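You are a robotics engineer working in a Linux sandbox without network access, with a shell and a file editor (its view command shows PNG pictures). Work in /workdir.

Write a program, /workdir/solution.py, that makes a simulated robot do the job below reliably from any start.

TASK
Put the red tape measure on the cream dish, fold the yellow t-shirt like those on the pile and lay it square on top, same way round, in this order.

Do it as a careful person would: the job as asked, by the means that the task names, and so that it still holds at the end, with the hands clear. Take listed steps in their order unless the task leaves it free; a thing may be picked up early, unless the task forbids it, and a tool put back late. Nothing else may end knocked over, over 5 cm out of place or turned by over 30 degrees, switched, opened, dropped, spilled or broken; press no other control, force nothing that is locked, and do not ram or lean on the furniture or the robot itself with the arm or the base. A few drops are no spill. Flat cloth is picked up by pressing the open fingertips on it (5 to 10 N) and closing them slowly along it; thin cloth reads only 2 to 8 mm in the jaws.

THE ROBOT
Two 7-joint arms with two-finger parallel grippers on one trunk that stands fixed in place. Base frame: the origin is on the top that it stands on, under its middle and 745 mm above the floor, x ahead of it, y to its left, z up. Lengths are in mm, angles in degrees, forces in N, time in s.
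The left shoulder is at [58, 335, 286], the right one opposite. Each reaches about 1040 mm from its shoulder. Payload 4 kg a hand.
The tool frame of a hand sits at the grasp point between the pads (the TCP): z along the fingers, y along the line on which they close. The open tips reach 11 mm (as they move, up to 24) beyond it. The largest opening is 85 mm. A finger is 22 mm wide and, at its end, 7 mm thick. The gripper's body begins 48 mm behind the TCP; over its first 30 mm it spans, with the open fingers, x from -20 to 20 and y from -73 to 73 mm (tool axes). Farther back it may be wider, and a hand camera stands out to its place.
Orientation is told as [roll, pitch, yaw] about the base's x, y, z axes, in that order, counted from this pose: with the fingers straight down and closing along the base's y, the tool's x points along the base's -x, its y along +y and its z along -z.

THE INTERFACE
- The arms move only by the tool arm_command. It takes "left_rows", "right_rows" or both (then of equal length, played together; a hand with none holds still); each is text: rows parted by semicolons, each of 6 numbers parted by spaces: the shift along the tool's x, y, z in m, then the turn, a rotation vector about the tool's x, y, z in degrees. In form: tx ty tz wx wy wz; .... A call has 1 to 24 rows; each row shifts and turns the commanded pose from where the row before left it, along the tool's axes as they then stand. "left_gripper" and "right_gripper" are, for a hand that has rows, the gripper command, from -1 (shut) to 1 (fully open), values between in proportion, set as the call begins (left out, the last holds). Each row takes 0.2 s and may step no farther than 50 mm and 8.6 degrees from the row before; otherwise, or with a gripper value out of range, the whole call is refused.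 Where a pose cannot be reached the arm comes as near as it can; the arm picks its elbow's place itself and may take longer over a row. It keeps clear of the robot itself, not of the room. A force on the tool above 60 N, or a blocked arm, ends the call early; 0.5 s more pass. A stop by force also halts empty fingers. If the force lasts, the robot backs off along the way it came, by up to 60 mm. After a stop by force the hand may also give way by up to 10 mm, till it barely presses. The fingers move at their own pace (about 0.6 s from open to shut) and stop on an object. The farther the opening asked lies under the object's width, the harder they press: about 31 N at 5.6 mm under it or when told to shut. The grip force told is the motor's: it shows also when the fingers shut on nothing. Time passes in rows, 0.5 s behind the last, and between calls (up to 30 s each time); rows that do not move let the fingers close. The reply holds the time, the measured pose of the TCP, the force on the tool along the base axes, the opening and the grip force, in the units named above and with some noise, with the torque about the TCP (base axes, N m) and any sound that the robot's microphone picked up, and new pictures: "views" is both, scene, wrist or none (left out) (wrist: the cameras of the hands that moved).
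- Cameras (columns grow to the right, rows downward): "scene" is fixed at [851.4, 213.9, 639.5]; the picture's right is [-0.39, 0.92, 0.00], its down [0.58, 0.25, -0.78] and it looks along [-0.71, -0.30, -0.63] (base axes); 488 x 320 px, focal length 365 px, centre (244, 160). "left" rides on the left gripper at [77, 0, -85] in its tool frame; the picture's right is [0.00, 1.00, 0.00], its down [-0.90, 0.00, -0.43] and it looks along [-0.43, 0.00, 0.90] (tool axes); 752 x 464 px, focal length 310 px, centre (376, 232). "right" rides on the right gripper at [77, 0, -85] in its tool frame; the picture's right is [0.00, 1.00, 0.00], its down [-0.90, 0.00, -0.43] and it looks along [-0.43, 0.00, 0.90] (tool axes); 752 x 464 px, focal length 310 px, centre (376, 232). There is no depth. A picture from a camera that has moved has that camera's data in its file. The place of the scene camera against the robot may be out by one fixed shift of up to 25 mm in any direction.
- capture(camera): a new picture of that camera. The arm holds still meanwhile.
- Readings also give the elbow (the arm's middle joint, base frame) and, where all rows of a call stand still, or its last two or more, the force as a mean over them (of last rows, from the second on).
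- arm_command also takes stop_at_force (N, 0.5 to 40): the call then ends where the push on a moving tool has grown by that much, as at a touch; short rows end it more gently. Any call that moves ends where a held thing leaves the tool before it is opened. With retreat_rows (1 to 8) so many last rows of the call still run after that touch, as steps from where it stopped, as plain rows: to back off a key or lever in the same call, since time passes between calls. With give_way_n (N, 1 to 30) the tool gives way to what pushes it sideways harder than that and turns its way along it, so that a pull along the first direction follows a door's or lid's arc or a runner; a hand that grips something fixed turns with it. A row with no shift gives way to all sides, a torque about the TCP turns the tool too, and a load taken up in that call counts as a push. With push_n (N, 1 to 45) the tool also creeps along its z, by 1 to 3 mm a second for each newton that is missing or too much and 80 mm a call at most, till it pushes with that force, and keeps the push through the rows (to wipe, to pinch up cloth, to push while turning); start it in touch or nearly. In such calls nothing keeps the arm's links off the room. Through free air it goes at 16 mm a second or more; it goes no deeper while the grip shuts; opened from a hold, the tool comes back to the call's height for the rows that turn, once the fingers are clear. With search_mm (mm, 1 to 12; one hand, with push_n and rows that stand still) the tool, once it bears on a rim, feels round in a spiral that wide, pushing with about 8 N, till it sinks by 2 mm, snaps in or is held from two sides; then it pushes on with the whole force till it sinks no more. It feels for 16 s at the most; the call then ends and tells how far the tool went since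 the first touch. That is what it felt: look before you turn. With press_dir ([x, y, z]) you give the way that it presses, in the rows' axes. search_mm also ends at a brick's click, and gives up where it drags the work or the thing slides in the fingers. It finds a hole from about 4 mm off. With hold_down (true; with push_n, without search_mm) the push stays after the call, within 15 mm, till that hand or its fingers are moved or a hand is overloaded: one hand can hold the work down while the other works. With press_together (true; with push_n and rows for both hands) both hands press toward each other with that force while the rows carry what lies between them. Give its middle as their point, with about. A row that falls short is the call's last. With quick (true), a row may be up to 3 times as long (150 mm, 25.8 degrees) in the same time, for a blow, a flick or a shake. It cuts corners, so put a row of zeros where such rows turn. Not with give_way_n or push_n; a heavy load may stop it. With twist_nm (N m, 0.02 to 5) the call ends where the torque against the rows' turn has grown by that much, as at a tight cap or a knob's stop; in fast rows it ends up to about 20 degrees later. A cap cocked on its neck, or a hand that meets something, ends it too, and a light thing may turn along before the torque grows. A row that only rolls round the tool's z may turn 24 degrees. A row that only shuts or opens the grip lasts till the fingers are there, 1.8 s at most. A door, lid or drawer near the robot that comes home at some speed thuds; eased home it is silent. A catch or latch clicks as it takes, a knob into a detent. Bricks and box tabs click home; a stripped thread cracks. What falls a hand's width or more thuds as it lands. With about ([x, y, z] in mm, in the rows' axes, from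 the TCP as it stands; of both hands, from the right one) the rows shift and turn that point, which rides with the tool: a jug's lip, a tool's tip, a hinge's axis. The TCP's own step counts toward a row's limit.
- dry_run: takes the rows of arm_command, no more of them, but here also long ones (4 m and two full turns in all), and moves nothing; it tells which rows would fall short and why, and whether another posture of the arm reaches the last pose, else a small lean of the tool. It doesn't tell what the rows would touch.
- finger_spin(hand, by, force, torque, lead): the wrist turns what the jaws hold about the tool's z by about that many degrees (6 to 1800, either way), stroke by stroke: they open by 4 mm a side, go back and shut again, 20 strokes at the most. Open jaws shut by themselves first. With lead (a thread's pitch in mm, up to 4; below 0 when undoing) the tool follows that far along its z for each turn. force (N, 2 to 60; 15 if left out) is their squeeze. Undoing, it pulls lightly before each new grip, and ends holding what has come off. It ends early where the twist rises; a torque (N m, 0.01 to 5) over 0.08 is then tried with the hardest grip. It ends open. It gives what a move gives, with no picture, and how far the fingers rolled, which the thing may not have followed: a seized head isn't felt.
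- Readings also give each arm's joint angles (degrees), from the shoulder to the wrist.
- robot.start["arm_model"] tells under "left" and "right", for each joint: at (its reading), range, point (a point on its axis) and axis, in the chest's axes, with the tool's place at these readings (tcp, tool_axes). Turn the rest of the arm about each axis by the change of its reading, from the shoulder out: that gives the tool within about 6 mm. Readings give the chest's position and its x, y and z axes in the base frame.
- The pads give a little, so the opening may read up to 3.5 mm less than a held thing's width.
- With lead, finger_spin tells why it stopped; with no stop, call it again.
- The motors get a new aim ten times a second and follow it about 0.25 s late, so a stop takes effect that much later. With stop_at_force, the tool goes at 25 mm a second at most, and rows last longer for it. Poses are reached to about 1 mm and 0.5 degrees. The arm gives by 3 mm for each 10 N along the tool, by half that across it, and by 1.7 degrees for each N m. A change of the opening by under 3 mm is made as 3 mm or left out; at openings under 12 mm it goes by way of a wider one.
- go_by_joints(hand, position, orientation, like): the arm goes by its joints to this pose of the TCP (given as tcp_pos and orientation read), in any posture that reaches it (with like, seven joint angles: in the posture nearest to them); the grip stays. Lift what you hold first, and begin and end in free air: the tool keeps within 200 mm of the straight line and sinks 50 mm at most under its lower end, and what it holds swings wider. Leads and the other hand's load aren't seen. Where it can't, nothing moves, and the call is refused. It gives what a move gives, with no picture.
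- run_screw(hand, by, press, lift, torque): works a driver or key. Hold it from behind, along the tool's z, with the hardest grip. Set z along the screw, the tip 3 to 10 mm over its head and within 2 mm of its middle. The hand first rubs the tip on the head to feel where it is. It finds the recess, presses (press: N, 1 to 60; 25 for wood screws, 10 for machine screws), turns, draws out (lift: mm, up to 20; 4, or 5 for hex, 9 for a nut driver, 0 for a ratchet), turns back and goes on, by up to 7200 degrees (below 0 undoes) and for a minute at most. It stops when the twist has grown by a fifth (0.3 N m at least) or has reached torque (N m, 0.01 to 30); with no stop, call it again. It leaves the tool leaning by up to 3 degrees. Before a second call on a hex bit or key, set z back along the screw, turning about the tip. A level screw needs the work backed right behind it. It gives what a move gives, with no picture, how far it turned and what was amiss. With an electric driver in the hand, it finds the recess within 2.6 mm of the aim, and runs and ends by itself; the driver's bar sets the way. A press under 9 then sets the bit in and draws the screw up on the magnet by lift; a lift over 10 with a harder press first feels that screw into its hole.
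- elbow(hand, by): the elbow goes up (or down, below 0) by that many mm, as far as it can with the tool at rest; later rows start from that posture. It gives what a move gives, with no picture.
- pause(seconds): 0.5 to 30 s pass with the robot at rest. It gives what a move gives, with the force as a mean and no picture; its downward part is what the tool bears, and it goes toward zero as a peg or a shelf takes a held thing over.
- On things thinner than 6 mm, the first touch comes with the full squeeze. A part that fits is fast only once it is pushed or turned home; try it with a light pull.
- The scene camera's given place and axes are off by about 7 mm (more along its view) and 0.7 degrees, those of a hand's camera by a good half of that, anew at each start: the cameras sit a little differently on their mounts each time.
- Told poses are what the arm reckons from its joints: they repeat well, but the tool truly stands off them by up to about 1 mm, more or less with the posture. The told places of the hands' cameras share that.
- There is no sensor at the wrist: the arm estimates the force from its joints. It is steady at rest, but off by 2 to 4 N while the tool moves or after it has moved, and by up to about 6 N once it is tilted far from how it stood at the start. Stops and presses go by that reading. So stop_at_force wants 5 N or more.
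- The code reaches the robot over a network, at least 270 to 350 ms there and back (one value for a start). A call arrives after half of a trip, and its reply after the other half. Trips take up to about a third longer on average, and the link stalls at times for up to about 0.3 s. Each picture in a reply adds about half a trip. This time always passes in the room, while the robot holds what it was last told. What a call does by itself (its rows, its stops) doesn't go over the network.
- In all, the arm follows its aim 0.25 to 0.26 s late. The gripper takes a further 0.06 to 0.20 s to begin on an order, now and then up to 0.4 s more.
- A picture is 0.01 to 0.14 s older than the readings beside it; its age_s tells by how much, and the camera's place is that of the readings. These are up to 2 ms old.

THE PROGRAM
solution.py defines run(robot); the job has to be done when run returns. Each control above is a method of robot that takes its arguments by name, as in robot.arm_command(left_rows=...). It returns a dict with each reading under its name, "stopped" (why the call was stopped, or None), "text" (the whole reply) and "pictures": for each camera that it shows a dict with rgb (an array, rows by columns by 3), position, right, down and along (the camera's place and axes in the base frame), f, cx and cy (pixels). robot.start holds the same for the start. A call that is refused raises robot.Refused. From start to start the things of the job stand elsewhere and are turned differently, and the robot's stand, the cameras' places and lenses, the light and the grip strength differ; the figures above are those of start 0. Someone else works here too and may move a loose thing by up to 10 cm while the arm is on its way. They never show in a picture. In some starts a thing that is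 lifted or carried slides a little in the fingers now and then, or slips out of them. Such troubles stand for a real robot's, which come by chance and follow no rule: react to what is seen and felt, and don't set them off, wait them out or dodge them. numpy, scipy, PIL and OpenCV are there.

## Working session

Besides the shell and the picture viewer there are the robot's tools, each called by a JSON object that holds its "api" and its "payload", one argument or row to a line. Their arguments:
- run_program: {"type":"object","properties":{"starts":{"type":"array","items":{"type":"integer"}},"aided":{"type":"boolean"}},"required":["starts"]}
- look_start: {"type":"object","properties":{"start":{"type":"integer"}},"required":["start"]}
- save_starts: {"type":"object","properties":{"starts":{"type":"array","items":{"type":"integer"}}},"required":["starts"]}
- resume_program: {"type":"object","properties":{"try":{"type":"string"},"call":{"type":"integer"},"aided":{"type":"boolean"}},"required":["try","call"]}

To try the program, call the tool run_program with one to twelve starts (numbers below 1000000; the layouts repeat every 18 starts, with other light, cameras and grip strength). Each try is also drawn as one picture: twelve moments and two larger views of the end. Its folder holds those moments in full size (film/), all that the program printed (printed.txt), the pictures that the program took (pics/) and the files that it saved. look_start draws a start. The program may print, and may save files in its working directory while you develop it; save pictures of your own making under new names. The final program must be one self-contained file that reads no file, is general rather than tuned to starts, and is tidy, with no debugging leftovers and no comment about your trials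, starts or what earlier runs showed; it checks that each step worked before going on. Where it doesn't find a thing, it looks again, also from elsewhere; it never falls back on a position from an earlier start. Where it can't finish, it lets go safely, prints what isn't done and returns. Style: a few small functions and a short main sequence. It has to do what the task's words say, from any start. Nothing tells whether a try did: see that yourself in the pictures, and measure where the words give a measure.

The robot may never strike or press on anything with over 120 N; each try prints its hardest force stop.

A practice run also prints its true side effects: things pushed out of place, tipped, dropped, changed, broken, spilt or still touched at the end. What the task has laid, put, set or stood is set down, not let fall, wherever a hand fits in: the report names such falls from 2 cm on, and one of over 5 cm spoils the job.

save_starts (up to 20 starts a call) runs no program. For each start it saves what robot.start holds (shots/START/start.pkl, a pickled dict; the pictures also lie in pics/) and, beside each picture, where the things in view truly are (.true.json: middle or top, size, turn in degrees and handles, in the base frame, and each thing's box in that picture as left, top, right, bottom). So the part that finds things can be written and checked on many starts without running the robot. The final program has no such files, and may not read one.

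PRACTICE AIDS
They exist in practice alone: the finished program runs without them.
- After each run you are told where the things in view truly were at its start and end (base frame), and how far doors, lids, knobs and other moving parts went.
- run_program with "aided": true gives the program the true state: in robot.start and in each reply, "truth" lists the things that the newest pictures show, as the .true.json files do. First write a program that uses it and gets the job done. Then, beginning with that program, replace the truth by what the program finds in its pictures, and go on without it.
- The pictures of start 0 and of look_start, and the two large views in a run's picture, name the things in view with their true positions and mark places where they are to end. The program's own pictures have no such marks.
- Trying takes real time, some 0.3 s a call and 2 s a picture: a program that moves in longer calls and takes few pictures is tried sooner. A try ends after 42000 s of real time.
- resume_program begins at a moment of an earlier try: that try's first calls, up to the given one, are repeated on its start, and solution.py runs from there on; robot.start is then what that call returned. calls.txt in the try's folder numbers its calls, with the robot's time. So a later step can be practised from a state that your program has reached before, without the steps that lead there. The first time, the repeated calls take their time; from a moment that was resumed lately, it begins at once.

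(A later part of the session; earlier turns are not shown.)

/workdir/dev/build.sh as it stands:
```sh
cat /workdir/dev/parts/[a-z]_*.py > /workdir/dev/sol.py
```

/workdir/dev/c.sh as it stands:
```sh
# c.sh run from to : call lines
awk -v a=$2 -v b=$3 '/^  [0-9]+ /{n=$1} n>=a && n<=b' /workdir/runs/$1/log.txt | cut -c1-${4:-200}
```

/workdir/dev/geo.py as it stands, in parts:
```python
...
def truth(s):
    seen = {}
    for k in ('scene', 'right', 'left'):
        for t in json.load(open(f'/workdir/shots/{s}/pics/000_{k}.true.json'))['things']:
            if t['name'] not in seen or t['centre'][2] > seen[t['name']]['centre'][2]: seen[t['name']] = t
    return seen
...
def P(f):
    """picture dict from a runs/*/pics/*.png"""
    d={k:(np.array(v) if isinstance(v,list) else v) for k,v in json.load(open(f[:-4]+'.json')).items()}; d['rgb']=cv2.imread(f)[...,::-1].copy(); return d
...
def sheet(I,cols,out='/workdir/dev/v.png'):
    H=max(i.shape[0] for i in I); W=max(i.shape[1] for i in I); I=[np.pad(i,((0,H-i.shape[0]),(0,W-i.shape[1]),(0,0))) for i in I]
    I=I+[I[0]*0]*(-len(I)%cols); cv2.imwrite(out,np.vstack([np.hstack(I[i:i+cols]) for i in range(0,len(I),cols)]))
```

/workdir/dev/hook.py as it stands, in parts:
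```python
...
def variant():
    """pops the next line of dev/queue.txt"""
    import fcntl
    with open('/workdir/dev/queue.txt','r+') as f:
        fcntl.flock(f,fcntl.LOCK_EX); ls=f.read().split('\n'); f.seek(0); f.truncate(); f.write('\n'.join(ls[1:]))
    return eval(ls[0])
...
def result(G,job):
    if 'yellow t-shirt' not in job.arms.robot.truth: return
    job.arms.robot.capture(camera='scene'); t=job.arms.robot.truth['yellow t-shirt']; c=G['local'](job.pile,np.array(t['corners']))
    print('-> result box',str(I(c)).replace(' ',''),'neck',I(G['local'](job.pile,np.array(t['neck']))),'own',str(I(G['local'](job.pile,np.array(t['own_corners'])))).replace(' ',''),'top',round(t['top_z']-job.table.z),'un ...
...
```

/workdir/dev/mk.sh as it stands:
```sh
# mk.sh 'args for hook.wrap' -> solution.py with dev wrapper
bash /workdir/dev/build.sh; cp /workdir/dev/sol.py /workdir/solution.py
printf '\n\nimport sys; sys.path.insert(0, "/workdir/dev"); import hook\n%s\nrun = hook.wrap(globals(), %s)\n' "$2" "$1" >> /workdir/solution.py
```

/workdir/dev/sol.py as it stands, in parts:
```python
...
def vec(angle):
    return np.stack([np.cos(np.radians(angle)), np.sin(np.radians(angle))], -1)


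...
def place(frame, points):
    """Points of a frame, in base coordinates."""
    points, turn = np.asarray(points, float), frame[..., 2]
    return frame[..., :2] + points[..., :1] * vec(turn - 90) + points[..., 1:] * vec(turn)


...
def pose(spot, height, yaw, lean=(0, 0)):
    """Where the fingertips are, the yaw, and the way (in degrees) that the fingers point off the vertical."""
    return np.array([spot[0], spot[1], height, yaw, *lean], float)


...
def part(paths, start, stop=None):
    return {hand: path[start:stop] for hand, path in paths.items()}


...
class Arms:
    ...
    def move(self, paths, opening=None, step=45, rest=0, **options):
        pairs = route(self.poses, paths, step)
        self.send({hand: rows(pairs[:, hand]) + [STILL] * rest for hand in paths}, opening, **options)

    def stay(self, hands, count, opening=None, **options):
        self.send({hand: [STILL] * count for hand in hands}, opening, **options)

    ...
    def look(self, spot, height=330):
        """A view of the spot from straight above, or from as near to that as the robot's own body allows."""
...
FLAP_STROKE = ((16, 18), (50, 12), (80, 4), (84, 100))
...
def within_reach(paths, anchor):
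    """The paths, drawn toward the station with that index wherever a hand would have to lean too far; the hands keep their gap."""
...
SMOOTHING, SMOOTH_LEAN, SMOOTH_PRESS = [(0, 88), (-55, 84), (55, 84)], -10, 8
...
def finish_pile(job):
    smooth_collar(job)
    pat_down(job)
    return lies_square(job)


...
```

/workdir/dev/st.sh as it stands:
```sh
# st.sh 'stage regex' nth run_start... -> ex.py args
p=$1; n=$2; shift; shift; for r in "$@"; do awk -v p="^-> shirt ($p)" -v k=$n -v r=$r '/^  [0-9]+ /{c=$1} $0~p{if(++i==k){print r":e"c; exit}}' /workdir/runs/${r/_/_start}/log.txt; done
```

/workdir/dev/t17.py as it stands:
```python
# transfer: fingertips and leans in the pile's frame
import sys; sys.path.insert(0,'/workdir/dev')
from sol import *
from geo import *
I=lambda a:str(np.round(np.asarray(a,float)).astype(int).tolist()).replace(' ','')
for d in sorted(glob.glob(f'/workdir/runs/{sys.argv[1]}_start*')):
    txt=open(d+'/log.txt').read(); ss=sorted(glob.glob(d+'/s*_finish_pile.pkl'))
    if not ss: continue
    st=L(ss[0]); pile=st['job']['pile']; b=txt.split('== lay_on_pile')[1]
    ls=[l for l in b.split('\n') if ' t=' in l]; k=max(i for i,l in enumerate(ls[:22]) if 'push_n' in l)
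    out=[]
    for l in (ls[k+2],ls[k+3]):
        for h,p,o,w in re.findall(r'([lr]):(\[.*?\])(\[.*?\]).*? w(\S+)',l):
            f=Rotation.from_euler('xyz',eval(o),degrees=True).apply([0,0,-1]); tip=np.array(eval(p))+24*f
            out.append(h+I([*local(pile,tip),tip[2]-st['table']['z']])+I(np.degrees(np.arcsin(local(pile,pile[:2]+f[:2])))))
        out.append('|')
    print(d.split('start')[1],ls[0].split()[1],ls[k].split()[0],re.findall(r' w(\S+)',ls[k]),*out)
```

View /workdir/dev/v.png

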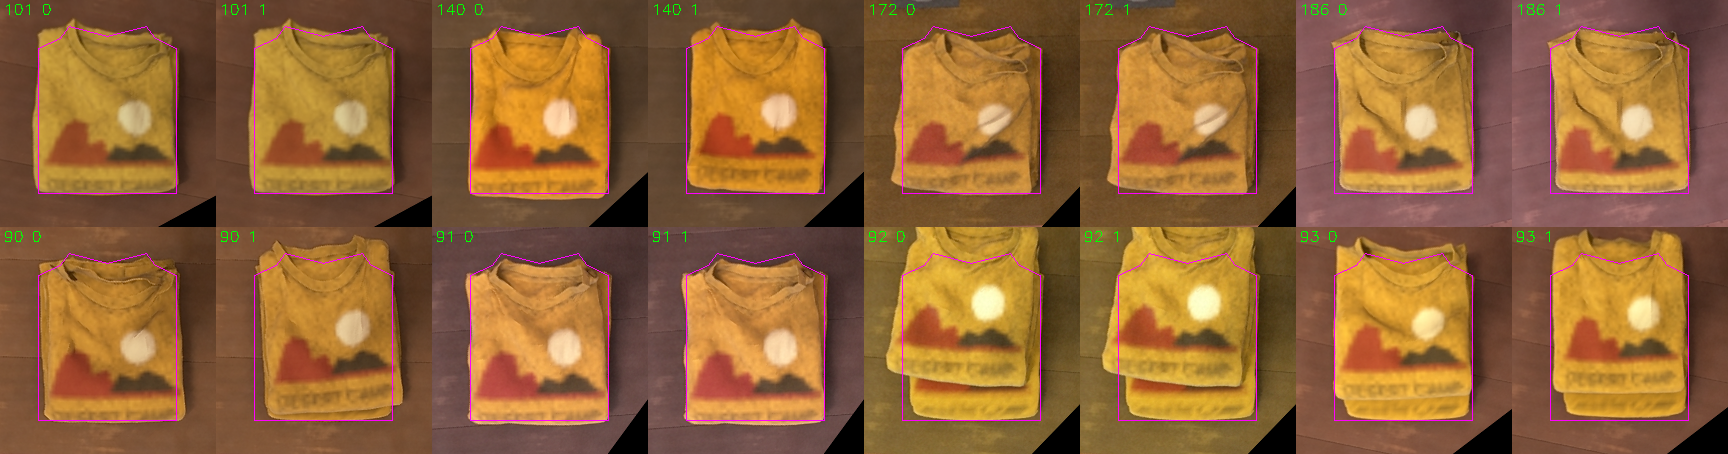

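```bash
cd /workdir/dev; python3 t11.py 044 | sed 's/pulled.*hem pinch//'| cut -c1-210; python3 t17.py 044; for s in 92 93 91; do n=$(grep -A24 "== lay_on_pile" ../runs/044_start$s/log.txt | grep push_n | tail -1 | awk '{print $1}'); bash c.sh 044_start$s $((n-4)) $((n+6)) 220 | sed 's/ q\[[^]]*\]//g'; done
```

```text
01 []  [[78,406],[-69,404]] | rel [[71,66],[-76,71]] pinch [[66,39],[-65,39]] hem [[-52,37],[15,34]] neck [6,9] turn 3
40 []  [[81,406],[-69,406]] | rel [[73,73],[-71,74]] pinch [[65,39],[-66,39]] hem [[-33,42],[27,47]] neck [-4,7] turn 0
61 []  [[-73,415],[71,410]] | rel [[-72,70],[73,73]] pinch [[-66,42],[66,43]] hem [[-34,33],[39,42]] neck [10,12] turn -1
101 205 217 ['8.4', '7.9'] l[-64,256,236][0,14] r[63,254,232][-24,22] | l[-64,66,74][0,35] r[65,67,76][-16,30] |
140 182 194 ['9.9', '10.3'] l[-66,255,236][0,15] r[64,256,235][-22,15] | l[-63,65,74][0,35] r[63,66,77][-26,28] |
161 203 217 ['8.4', '8.4'] l[64,195,237][-22,39] r[-51,249,237][0,15] | l[64,60,76][-26,29] r[-62,64,74][-1,35] |
172 230 243 ['7.1', '7.6'] l[-63,256,233][5,15] r[66,256,236][-10,20] | l[-63,66,75][20,33] r[64,66,74][-4,11] |
186 174 186 ['8.6', '7.6'] l[-64,253,235][-10,26] r[64,255,231][-28,11] | l[-65,68,74][0,35] r[61,67,77][-40,19] |
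90 190 215 ['43.2'] l[1,54,41][0,-10] | l[1,55,130][0,0] |
91 210 222 ['8.0', '7.7'] l[-64,256,233][2,15] r[63,257,234][-14,14] | l[-64,66,74][0,35] r[63,67,74][-22,28] |
92 193 205 ['8.8', '9.6'] l[-64,255,236][5,19] r[64,257,234][-11,14] | l[-65,66,73][7,35] r[63,65,75][-9,35] |
93 197 209 ['9.1', '7.7'] l[-65,254,235][0,15] r[63,253,232][-16,15] | l[-64,66,73][1,34] r[64,67,74][-15,33] |
  201 t=458  l:[522,28,19][-4,-8,-131] F[-2,0,-1] w85.2 r:[433,-71,19][-5,8,-132] F[-1,1,-1] w85.2 
  202 t=460  l:[521,27,9][-4,-8,-131] F[0,1,4] z8.7 w82.8 r:[433,-70,9][-5,8,-132] F[1,0,3] z8.6 w85.2 push_n 
  203 t=462  l:[515,33,16][-5,-8,-132] F[0,-1,16] z16.3 w55.2 r:[428,-62,16][-6,8,-132] F[3,-5,14] z16.3 w55.6 push_n 
  204 t=463  l:[507,40,20][-10,-8,-131] F[1,-1,18] z20.3 w25.2 r:[418,-54,20][-11,8,-132] F[2,-1,13] z20.0 w26.8 push_n 
  205 t=465  l:[500,46,21][-16,-8,-131] F[0,-1,11] z21.4 w8.8 r:[412,-50,21][-16,8,-133] F[2,-1,9] z21.2 w9.6 push_n 
  206 t=468  l:[407,130,242][2,-8,-132] F[-2,-2,-1] w8.4 r:[321,26,245][-2,7,-131] F[1,4,-2] w9.2 
  207 t=472  l:[768,158,249][19,-5,-137] F[-2,-1,-2] w8.4 r:[673,62,247][14,11,-135] F[1,2,0] w9.2 
  208 t=475  l:[635,300,83][35,-7,-138] F[-2,-1,0] w8.4 r:[537,208,85][35,9,-134] F[2,1,1] w9.2 
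  209 t=476  l:[635,299,83][35,-7,-138] F[-1,0,-2] w28.3 r:[536,206,84][35,9,-134] F[1,1,1] w28.1 
  210 t=479  l:[578,360,183][35,-7,-139] F[-1,0,-1] w28.3 r:[478,264,182][34,17,-131] F[-1,0,0] w28.1 
  211 t=483  l:[627,288,260][0,0,-151] F[-2,0,-1] w85.2 r:[435,34,247][0,0,-157] F[-1,0,-1] w85.2 
  205 t=453  l:[488,-42,24][-4,-10,-132] F[-1,0,0] w85.0 r:[396,-141,25][-4,6,-133] F[2,0,3] w85.0 
  206 t=455  l:[487,-43,15][-5,-10,-132] F[0,0,2] z14.9 w82.2 r:[396,-140,21][-4,6,-133] F[1,-1,2] z20.9 w85.0 push_n 
  207 t=457  l:[479,-36,22][-6,-10,-132] F[0,2,18] z21.9 w53.5 r:[387,-131,22][-6,6,-133] F[1,-1,7] z22.5 w54.2 push_n 
  208 t=458  l:[471,-28,26][-11,-10,-132] F[0,-1,16] z25.5 w25.5 r:[378,-122,26][-11,6,-133] F[1,0,11] z25.5 w25.5 push_n 
  209 t=460  l:[465,-24,27][-16,-10,-132] F[-2,-1,12] z26.8 w9.1 r:[373,-116,28][-16,6,-134] F[-1,1,13] z28.0 w7.7 push_n 
  210 t=464  l:[378,60,250][-1,-8,-133] F[0,-1,-2] w8.8 r:[287,-40,253][0,7,-133] F[1,0,1] w7.7 
  211 t=467  l:[702,290,256][15,0,-127] F[-1,0,-1] w8.8 r:[620,184,252][16,16,-125] F[2,0,1] w7.3 
  212 t=471  l:[547,408,90][34,-1,-128] F[0,0,-2] w8.4 r:[466,300,90][35,15,-122] F[2,0,1] w7.3 
  213 t=473  l:[547,408,90][35,-1,-128] F[1,2,-3] w27.6 r:[465,300,90][35,15,-122] F[1,-2,1] w28.3 
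  214 t=475  l:[480,460,190][35,-1,-128] F[-1,0,-2] w27.6 r:[400,348,192][25,20,-123] F[1,-1,2] w28.3 
  215 t=479  l:[544,397,267][0,0,-146] F[1,2,-1] w85.0 r:[379,86,254][0,0,-151] F[-1,-1,1] w84.7 
  218 t=497  l:[460,-88,21][-4,-13,-139] F[-2,0,2] w85.1 r:[358,-174,22][-5,2,-140] F[2,-1,-1] w85.1 
  219 t=498  l:[459,-87,15][-4,-13,-139] F[-1,-1,3] z14.6 w85.1 r:[358,-173,12][-5,2,-140] F[1,0,1] z12.1 w82.4 push_n 
  220 t=500  l:[453,-80,18][-6,-13,-139] F[0,-4,6] z18.3 w54.4 r:[352,-162,18][-6,2,-140] F[1,-3,21] z17.7 w54.7 push_n 
  221 t=502  l:[447,-72,22][-10,-13,-139] F[3,-4,12] z22.0 w25.3 r:[344,-153,21][-12,2,-140] F[2,0,13] z21.2 w24.3 push_n 
  222 t=503  l:[439,-65,22][-17,-13,-138] F[1,0,13] z21.5 w8.0 r:[338,-148,23][-17,2,-140] F[2,0,11] z23.2 w7.7 push_n 
  223 t=507  l:[361,28,246][1,-8,-140] F[-1,2,-1] w7.7 r:[260,-60,248][0,7,-140] F[2,1,-1] w7.2 
  224 t=511  l:[737,206,250][15,-2,-144] F[-1,-1,2] w7.7 r:[630,125,250][14,14,-142] F[4,1,-3] w7.2 
  225 t=514  l:[619,364,88][35,0,-144] F[-5,-3,3] w7.7 r:[511,281,87][30,22,-138] F[3,3,-2] w7.2 
  226 t=516  l:[620,364,88][35,0,-144] F[-3,-2,2] w27.5 r:[511,280,88][30,22,-138] F[1,2,-2] w28.0 
  227 t=518  l:[570,431,187][35,0,-144] F[-1,-3,2] w27.5 r:[460,343,187][24,32,-137] F[1,1,0] w28.0 
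  228 t=522  l:[628,354,264][0,0,-156] F[-2,-1,0] w85.1 r:[410,94,250][0,0,-162] F[0,2,0] w85.1 Traceback (most recent call last):
  File "/workdir/dev/t11.py", line 16, in <module>
    print(d[-2:],txt.split('\n')[0][3:].replace(' ',''),'pulled',I(local(sh.frame,np.array(t['neck']))-local(sh.frame,np.array(t0['neck']))),'relS',I(local(sh.frame,xy(la[m]))),'strip hem pinch',I(local(sh.frame,xy(la[k]))),'| rel',I(local(fr,xy(la[m]))),'pinch',I(local(fr,xy(lb[0]))),'hem',I(local(fr,np.array(t['own_corners'][:2]))),'neck',I(local(fr,np.array(t['neck']))),'turn',I(wrap(fr[2]-sh.frame[2])))
                                                                                                                                                                                                                                                                                     ~~^^^
IndexError: list index out of range
```

```bash
cd /workdir/dev; R=170 python3 ex.py 6 1.15 $(bash st.sh packet 1 044_92 044_93 044_91 044_90 044_140 044_101)
```

```text
(no output)
```

View /workdir/dev/v.png

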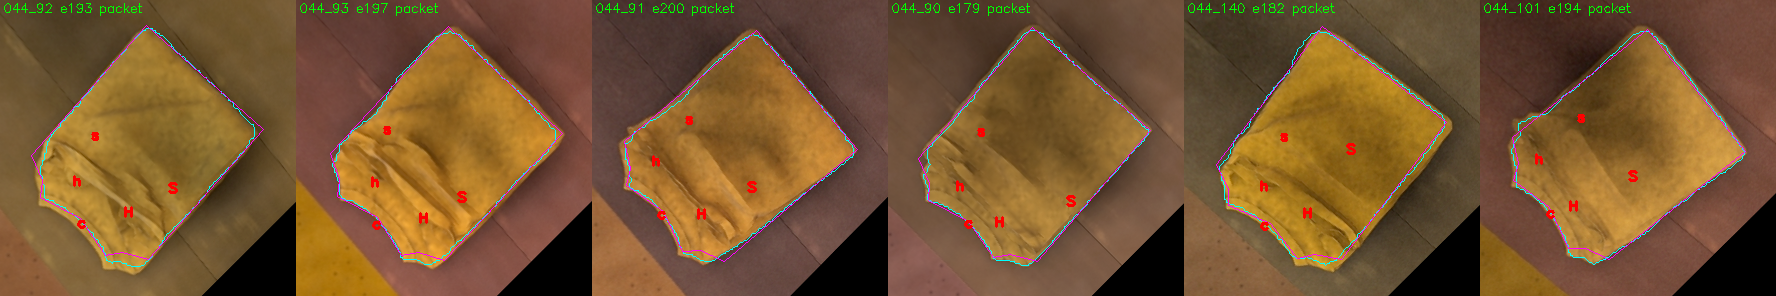

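```bash
cd /workdir/dev; grep -E "==|-> shirt|Setback" ../runs/044_start205/log.txt | sed -n '3,30p' | cut -c1-150; grep -B5 "^Setback" ../runs/044_start205/log.txt | cut -c1-200 | sed 's/ q\[[^]]*\]//g'
cat > x5.txt <<'E'
OPENING,SNAP,EARLY=28,0,1
V=hook.variant(); globals().update(V); open("log.txt","a").write("!! %s\n"%V)
def xp(job):
    arms=job.arms; r=arms.robot; job.top0=job.top0 or {'centre':[*place(job.pile,(0,108)),0]}; r.truth.setdefault('folded yellow t-shirt',job.top0); r.truth.setdefault('yellow t-shirt',{})
    res=lambda:hook.result(globals(),job)
    if SNAP: res()
    if EARLY: arms.stay([0,1],1,28)
    st={h:within_reach({h:[arms.poses[h]+pose(-o*vec(job.pile[2]),u,0) for o,u in ((0,0),*FLAP_STROKE)]},0)[h] for h in (0,1)}
    if SNAP:
        for i in range(1,len(FLAP_STROKE)+1): arms.move(part(st,i,i+1),OPENING); res()
    else: arms.move(part(st,1),OPENING)
    arms.look(place(job.pile,(0,108)),380); res()
    if not SNAP: globals().update(SIDEVIEW=0); finish_pile(job)
E
bash mk.sh "limit=9000, real=9e9, resume=('/workdir/runs/044_start92/s193_lay_on_pile.pkl', xp)" "$(cat x5.txt)"; cat > queue.txt <<'E'
dict(SNAP=1)
dict(OPENING=48,FLAP_STROKE=((10,20),(50,28),(80,32),(84,100)),SMOOTH_LEAN=-14)
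E
```

```text
== move_tape call 55 t=130 real=145
== unfold call 76 t=178 real=223
== lay_by_sleeves call 100 t=233 real=1298
-> shirt hem out [489, -71, 170] agree 0.00 hem 10.9 area 75 open 0.51 pic#28 [[25,329],[228,391],[126,175],[-197,411]]
== lay_flat call 116 t=277 real=1900
-> shirt crumpled [-68, 31, 0] agree 0.00 hem 6.6 area 54 open 0.41 pic#33 
== unfold call 137 t=329 real=2575
== lay_by_sleeves call 158 t=373 real=3416
-> shirt crumpled [-55, 211, -58] agree 0.00 hem 17.1 area 78 open 0.52 pic#39 
== lay_by_sleeves call 181 t=427 real=4474
-> shirt crumpled [-122, 67, -11] agree 0.00 hem 21.0 area 89 open 0.6 pic#43 
== lay_by_sleeves call 205 t=481 real=5079
Setback: a hand has lost its hold
-> shirt crumpled [-108, 83, -14] agree 0.00 hem 17.9 area 82 open 0.57 pic#48 
== unfold call 221 t=511 real=5380
  204 t=480  l:[314,142,24][4,-4,176] F[0,7,10] z24.2 w26.0 r:[54,-170,19][-23,10,-26] F[2,-1,10] z18.9 w29.7 push_n 
  205 t=481  l:[313,128,24][5,-4,176] F[-1,0,6] z24.5 w3.1 r:[57,-163,21][-22,10,-26] F[0,-5,21] z20.6 w21.3 push_n 
== lay_by_sleeves call 205 t=481 real=5079
-> site hem_out_need [-114, 55, 349] 18.3
  206 t=483  l:[313,128,134][5,-4,176] F[2,2,0] w3.1 r:[58,-162,126][-21,11,-26] F[0,0,-1] w0.0 STOP stopped in row 4 (right hand): the held thing left the tool; the comm
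Setback: a hand has lost its hold
```

{"api": "resume_program", "payload": {
  "try": "044_start92",
  "call": 208,
  "aided": true
}}

```text
start 92: the program ran to its end; ended at 494 s after 14 calls; force stops 0; side effects: none; picture: runs/045_start92/film.png
truly, at the start (base frame, mm): red tape measure middle [329.0, 73.0, 2.0], turned 110.0 degrees; cream dish middle [439.0, 384.0, 4.0], turned 151.0 degrees; yellow t-shirt middle [206.0, -153.0, 17.0], its own corners (two of the hem, then the upper outer ends) [[203.0, -134.0, -7.0], [170.0, -193.0, -7.0], [150.0, -230.0, -3.0], [236.0, -59.0, -7.0]], the middle of its top edge [107.0, -212.0, -7.0], 24% lying open; folded yellow t-shirt middle [628.0, 214.0, 40.0]; folded yellow t-shirt middle [624.0, 219.0, 21.0]; folded yellow t-shirt middle [624.0, 210.0, 1.0]; shallow palm tray middle [455.0, 630.0, 14.0], turned 35.0 degrees
truly, at the end (base frame, mm): red tape measure middle [438.0, 384.0, 7.0], turned 111.0 degrees; cream dish middle [439.0, 384.0, 4.0], turned 151.0 degrees; yellow t-shirt middle [604.0, 224.0, 60.0], its own corners (two of the hem, then the upper outer ends) [[520.0, 287.0, 58.0], [583.0, 307.0, 57.0], [540.0, 218.0, 61.0], [633.0, 274.0, 57.0]], the middle of its top edge [558.0, 288.0, 79.0], 25% lying open; folded yellow t-shirt middle [626.0, 215.0, 38.0]; folded yellow t-shirt middle [624.0, 219.0, 19.0]
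```

{"api": "resume_program", "payload": {
  "try": "044_start92",
  "call": 208,
  "aided": true
}}

```text
start 92: the program ran to its end; ended at 556 s after 41 calls; force stops 0; side effects: none; picture: runs/046_start92/film.png
truly, at the start (base frame, mm): red tape measure middle [329.0, 73.0, 2.0], turned 110.0 degrees; cream dish middle [439.0, 384.0, 4.0], turned 151.0 degrees; yellow t-shirt middle [206.0, -153.0, 17.0], its own corners (two of the hem, then the upper outer ends) [[203.0, -134.0, -7.0], [170.0, -193.0, -7.0], [150.0, -230.0, -3.0], [236.0, -59.0, -7.0]], the middle of its top edge [107.0, -212.0, -7.0], 24% lying open; folded yellow t-shirt middle [628.0, 214.0, 40.0]; folded yellow t-shirt middle [624.0, 219.0, 21.0]; folded yellow t-shirt middle [624.0, 210.0, 1.0]; shallow palm tray middle [455.0, 630.0, 14.0], turned 35.0 degrees
truly, at the end (base frame, mm): red tape measure middle [438.0, 384.0, 7.0], turned 111.0 degrees; cream dish middle [439.0, 384.0, 4.0], turned 151.0 degrees; yellow t-shirt middle [626.0, 213.0, 44.0], its own corners (two of the hem, then the upper outer ends) [[540.0, 259.0, 48.0], [601.0, 291.0, 45.0], [562.0, 200.0, 45.0], [651.0, 263.0, 41.0]], the middle of its top edge [552.0, 303.0, 47.0], 27% lying open; folded yellow t-shirt middle [626.0, 216.0, 27.0]; folded yellow t-shirt middle [623.0, 220.0, 13.0]
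```

```bash
cd /workdir/dev; grep -hE "!!|result|square|CRASH" ../runs/04[56]_start92/log.txt | sed 's/box.*neck/neck/' | cut -c1-150; python3 - <<'E'
import cv2,glob,numpy as np
import sys; sys.path.insert(0,'/workdir/dev')
from geo import *
fs=sorted(glob.glob('/workdir/runs/045_start92/pics/*scene.png'))[-6:]+sorted(glob.glob('/workdir/runs/046_start92/pics/*scene.png'))[-2:]
I=[]
for f in fs:
    p=P(f); a=np.array([600,240,70])-np.array(p['position']); u=int(p['cx']+p['f']*a@p['right']/(a@p['along'])); v=int(p['cy']+p['f']*a@p['down']/(a@p['along']))
    im=cv2.copyMakeBorder(cv2.imread(f),120,120,120,120,0); I.append(cv2.resize(im[v+20:v+200,u+10:u+230],None,fx=1.9,fy=1.9))
sheet(I,4); cv2.imwrite('a.png',cv2.imread('v.png'))
E
R=330 python3 ex.py 5 2.0 044_205:e116,e137,e173,e195,e221 2>/dev/null || ls ../runs/044_start205/e*
```

```text
!! {'SNAP': 1}
-> result neck [-5, 69] own [[36,43],[-33,50],[55,79],[-50,87]] top 106 under [0, -4] pic#1
-> result neck [-2, 58] own [[33,17],[-28,32],[59,68],[-47,77]] top 120 under [1, -2] pic#2
-> result neck [0, 28] own [[30,-12],[-29,7],[61,43],[-44,63]] top 108 under [1, -2] pic#3
-> result neck [1, 1] own [[29,-23],[-31,5],[61,40],[-45,63]] top 97 under [1, -2] pic#4
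-> result neck [0, 2] own [[28,-24],[-31,5],[61,40],[-45,63]] top 106 under [1, -2] pic#5
-> result neck [0, 2] own [[28,-24],[-31,5],[61,40],[-45,63]] top 106 under [1, -2] pic#7
!! {'OPENING': 48, 'FLAP_STROKE': ((10, 20), (50, 28), (80, 32), (84, 100)), 'SMOOTH_LEAN': -14}
-> result neck [-7, 55] own [[33,17],[-33,34],[57,82],[-51,91]] top 111 under [0, -1] pic#2
-> result neck [-6, -13] own [[33,10],[-33,29],[58,68],[-50,84]] top 74 under [0, -3] pic#4
-> square False pic#4
../runs/044_start205/e027.pkl
../runs/044_start205/e116.pkl
../runs/044_start205/e137.pkl
../runs/044_start205/e172.pkl
../runs/044_start205/e194.pkl
../runs/044_start205/e221.pkl
```

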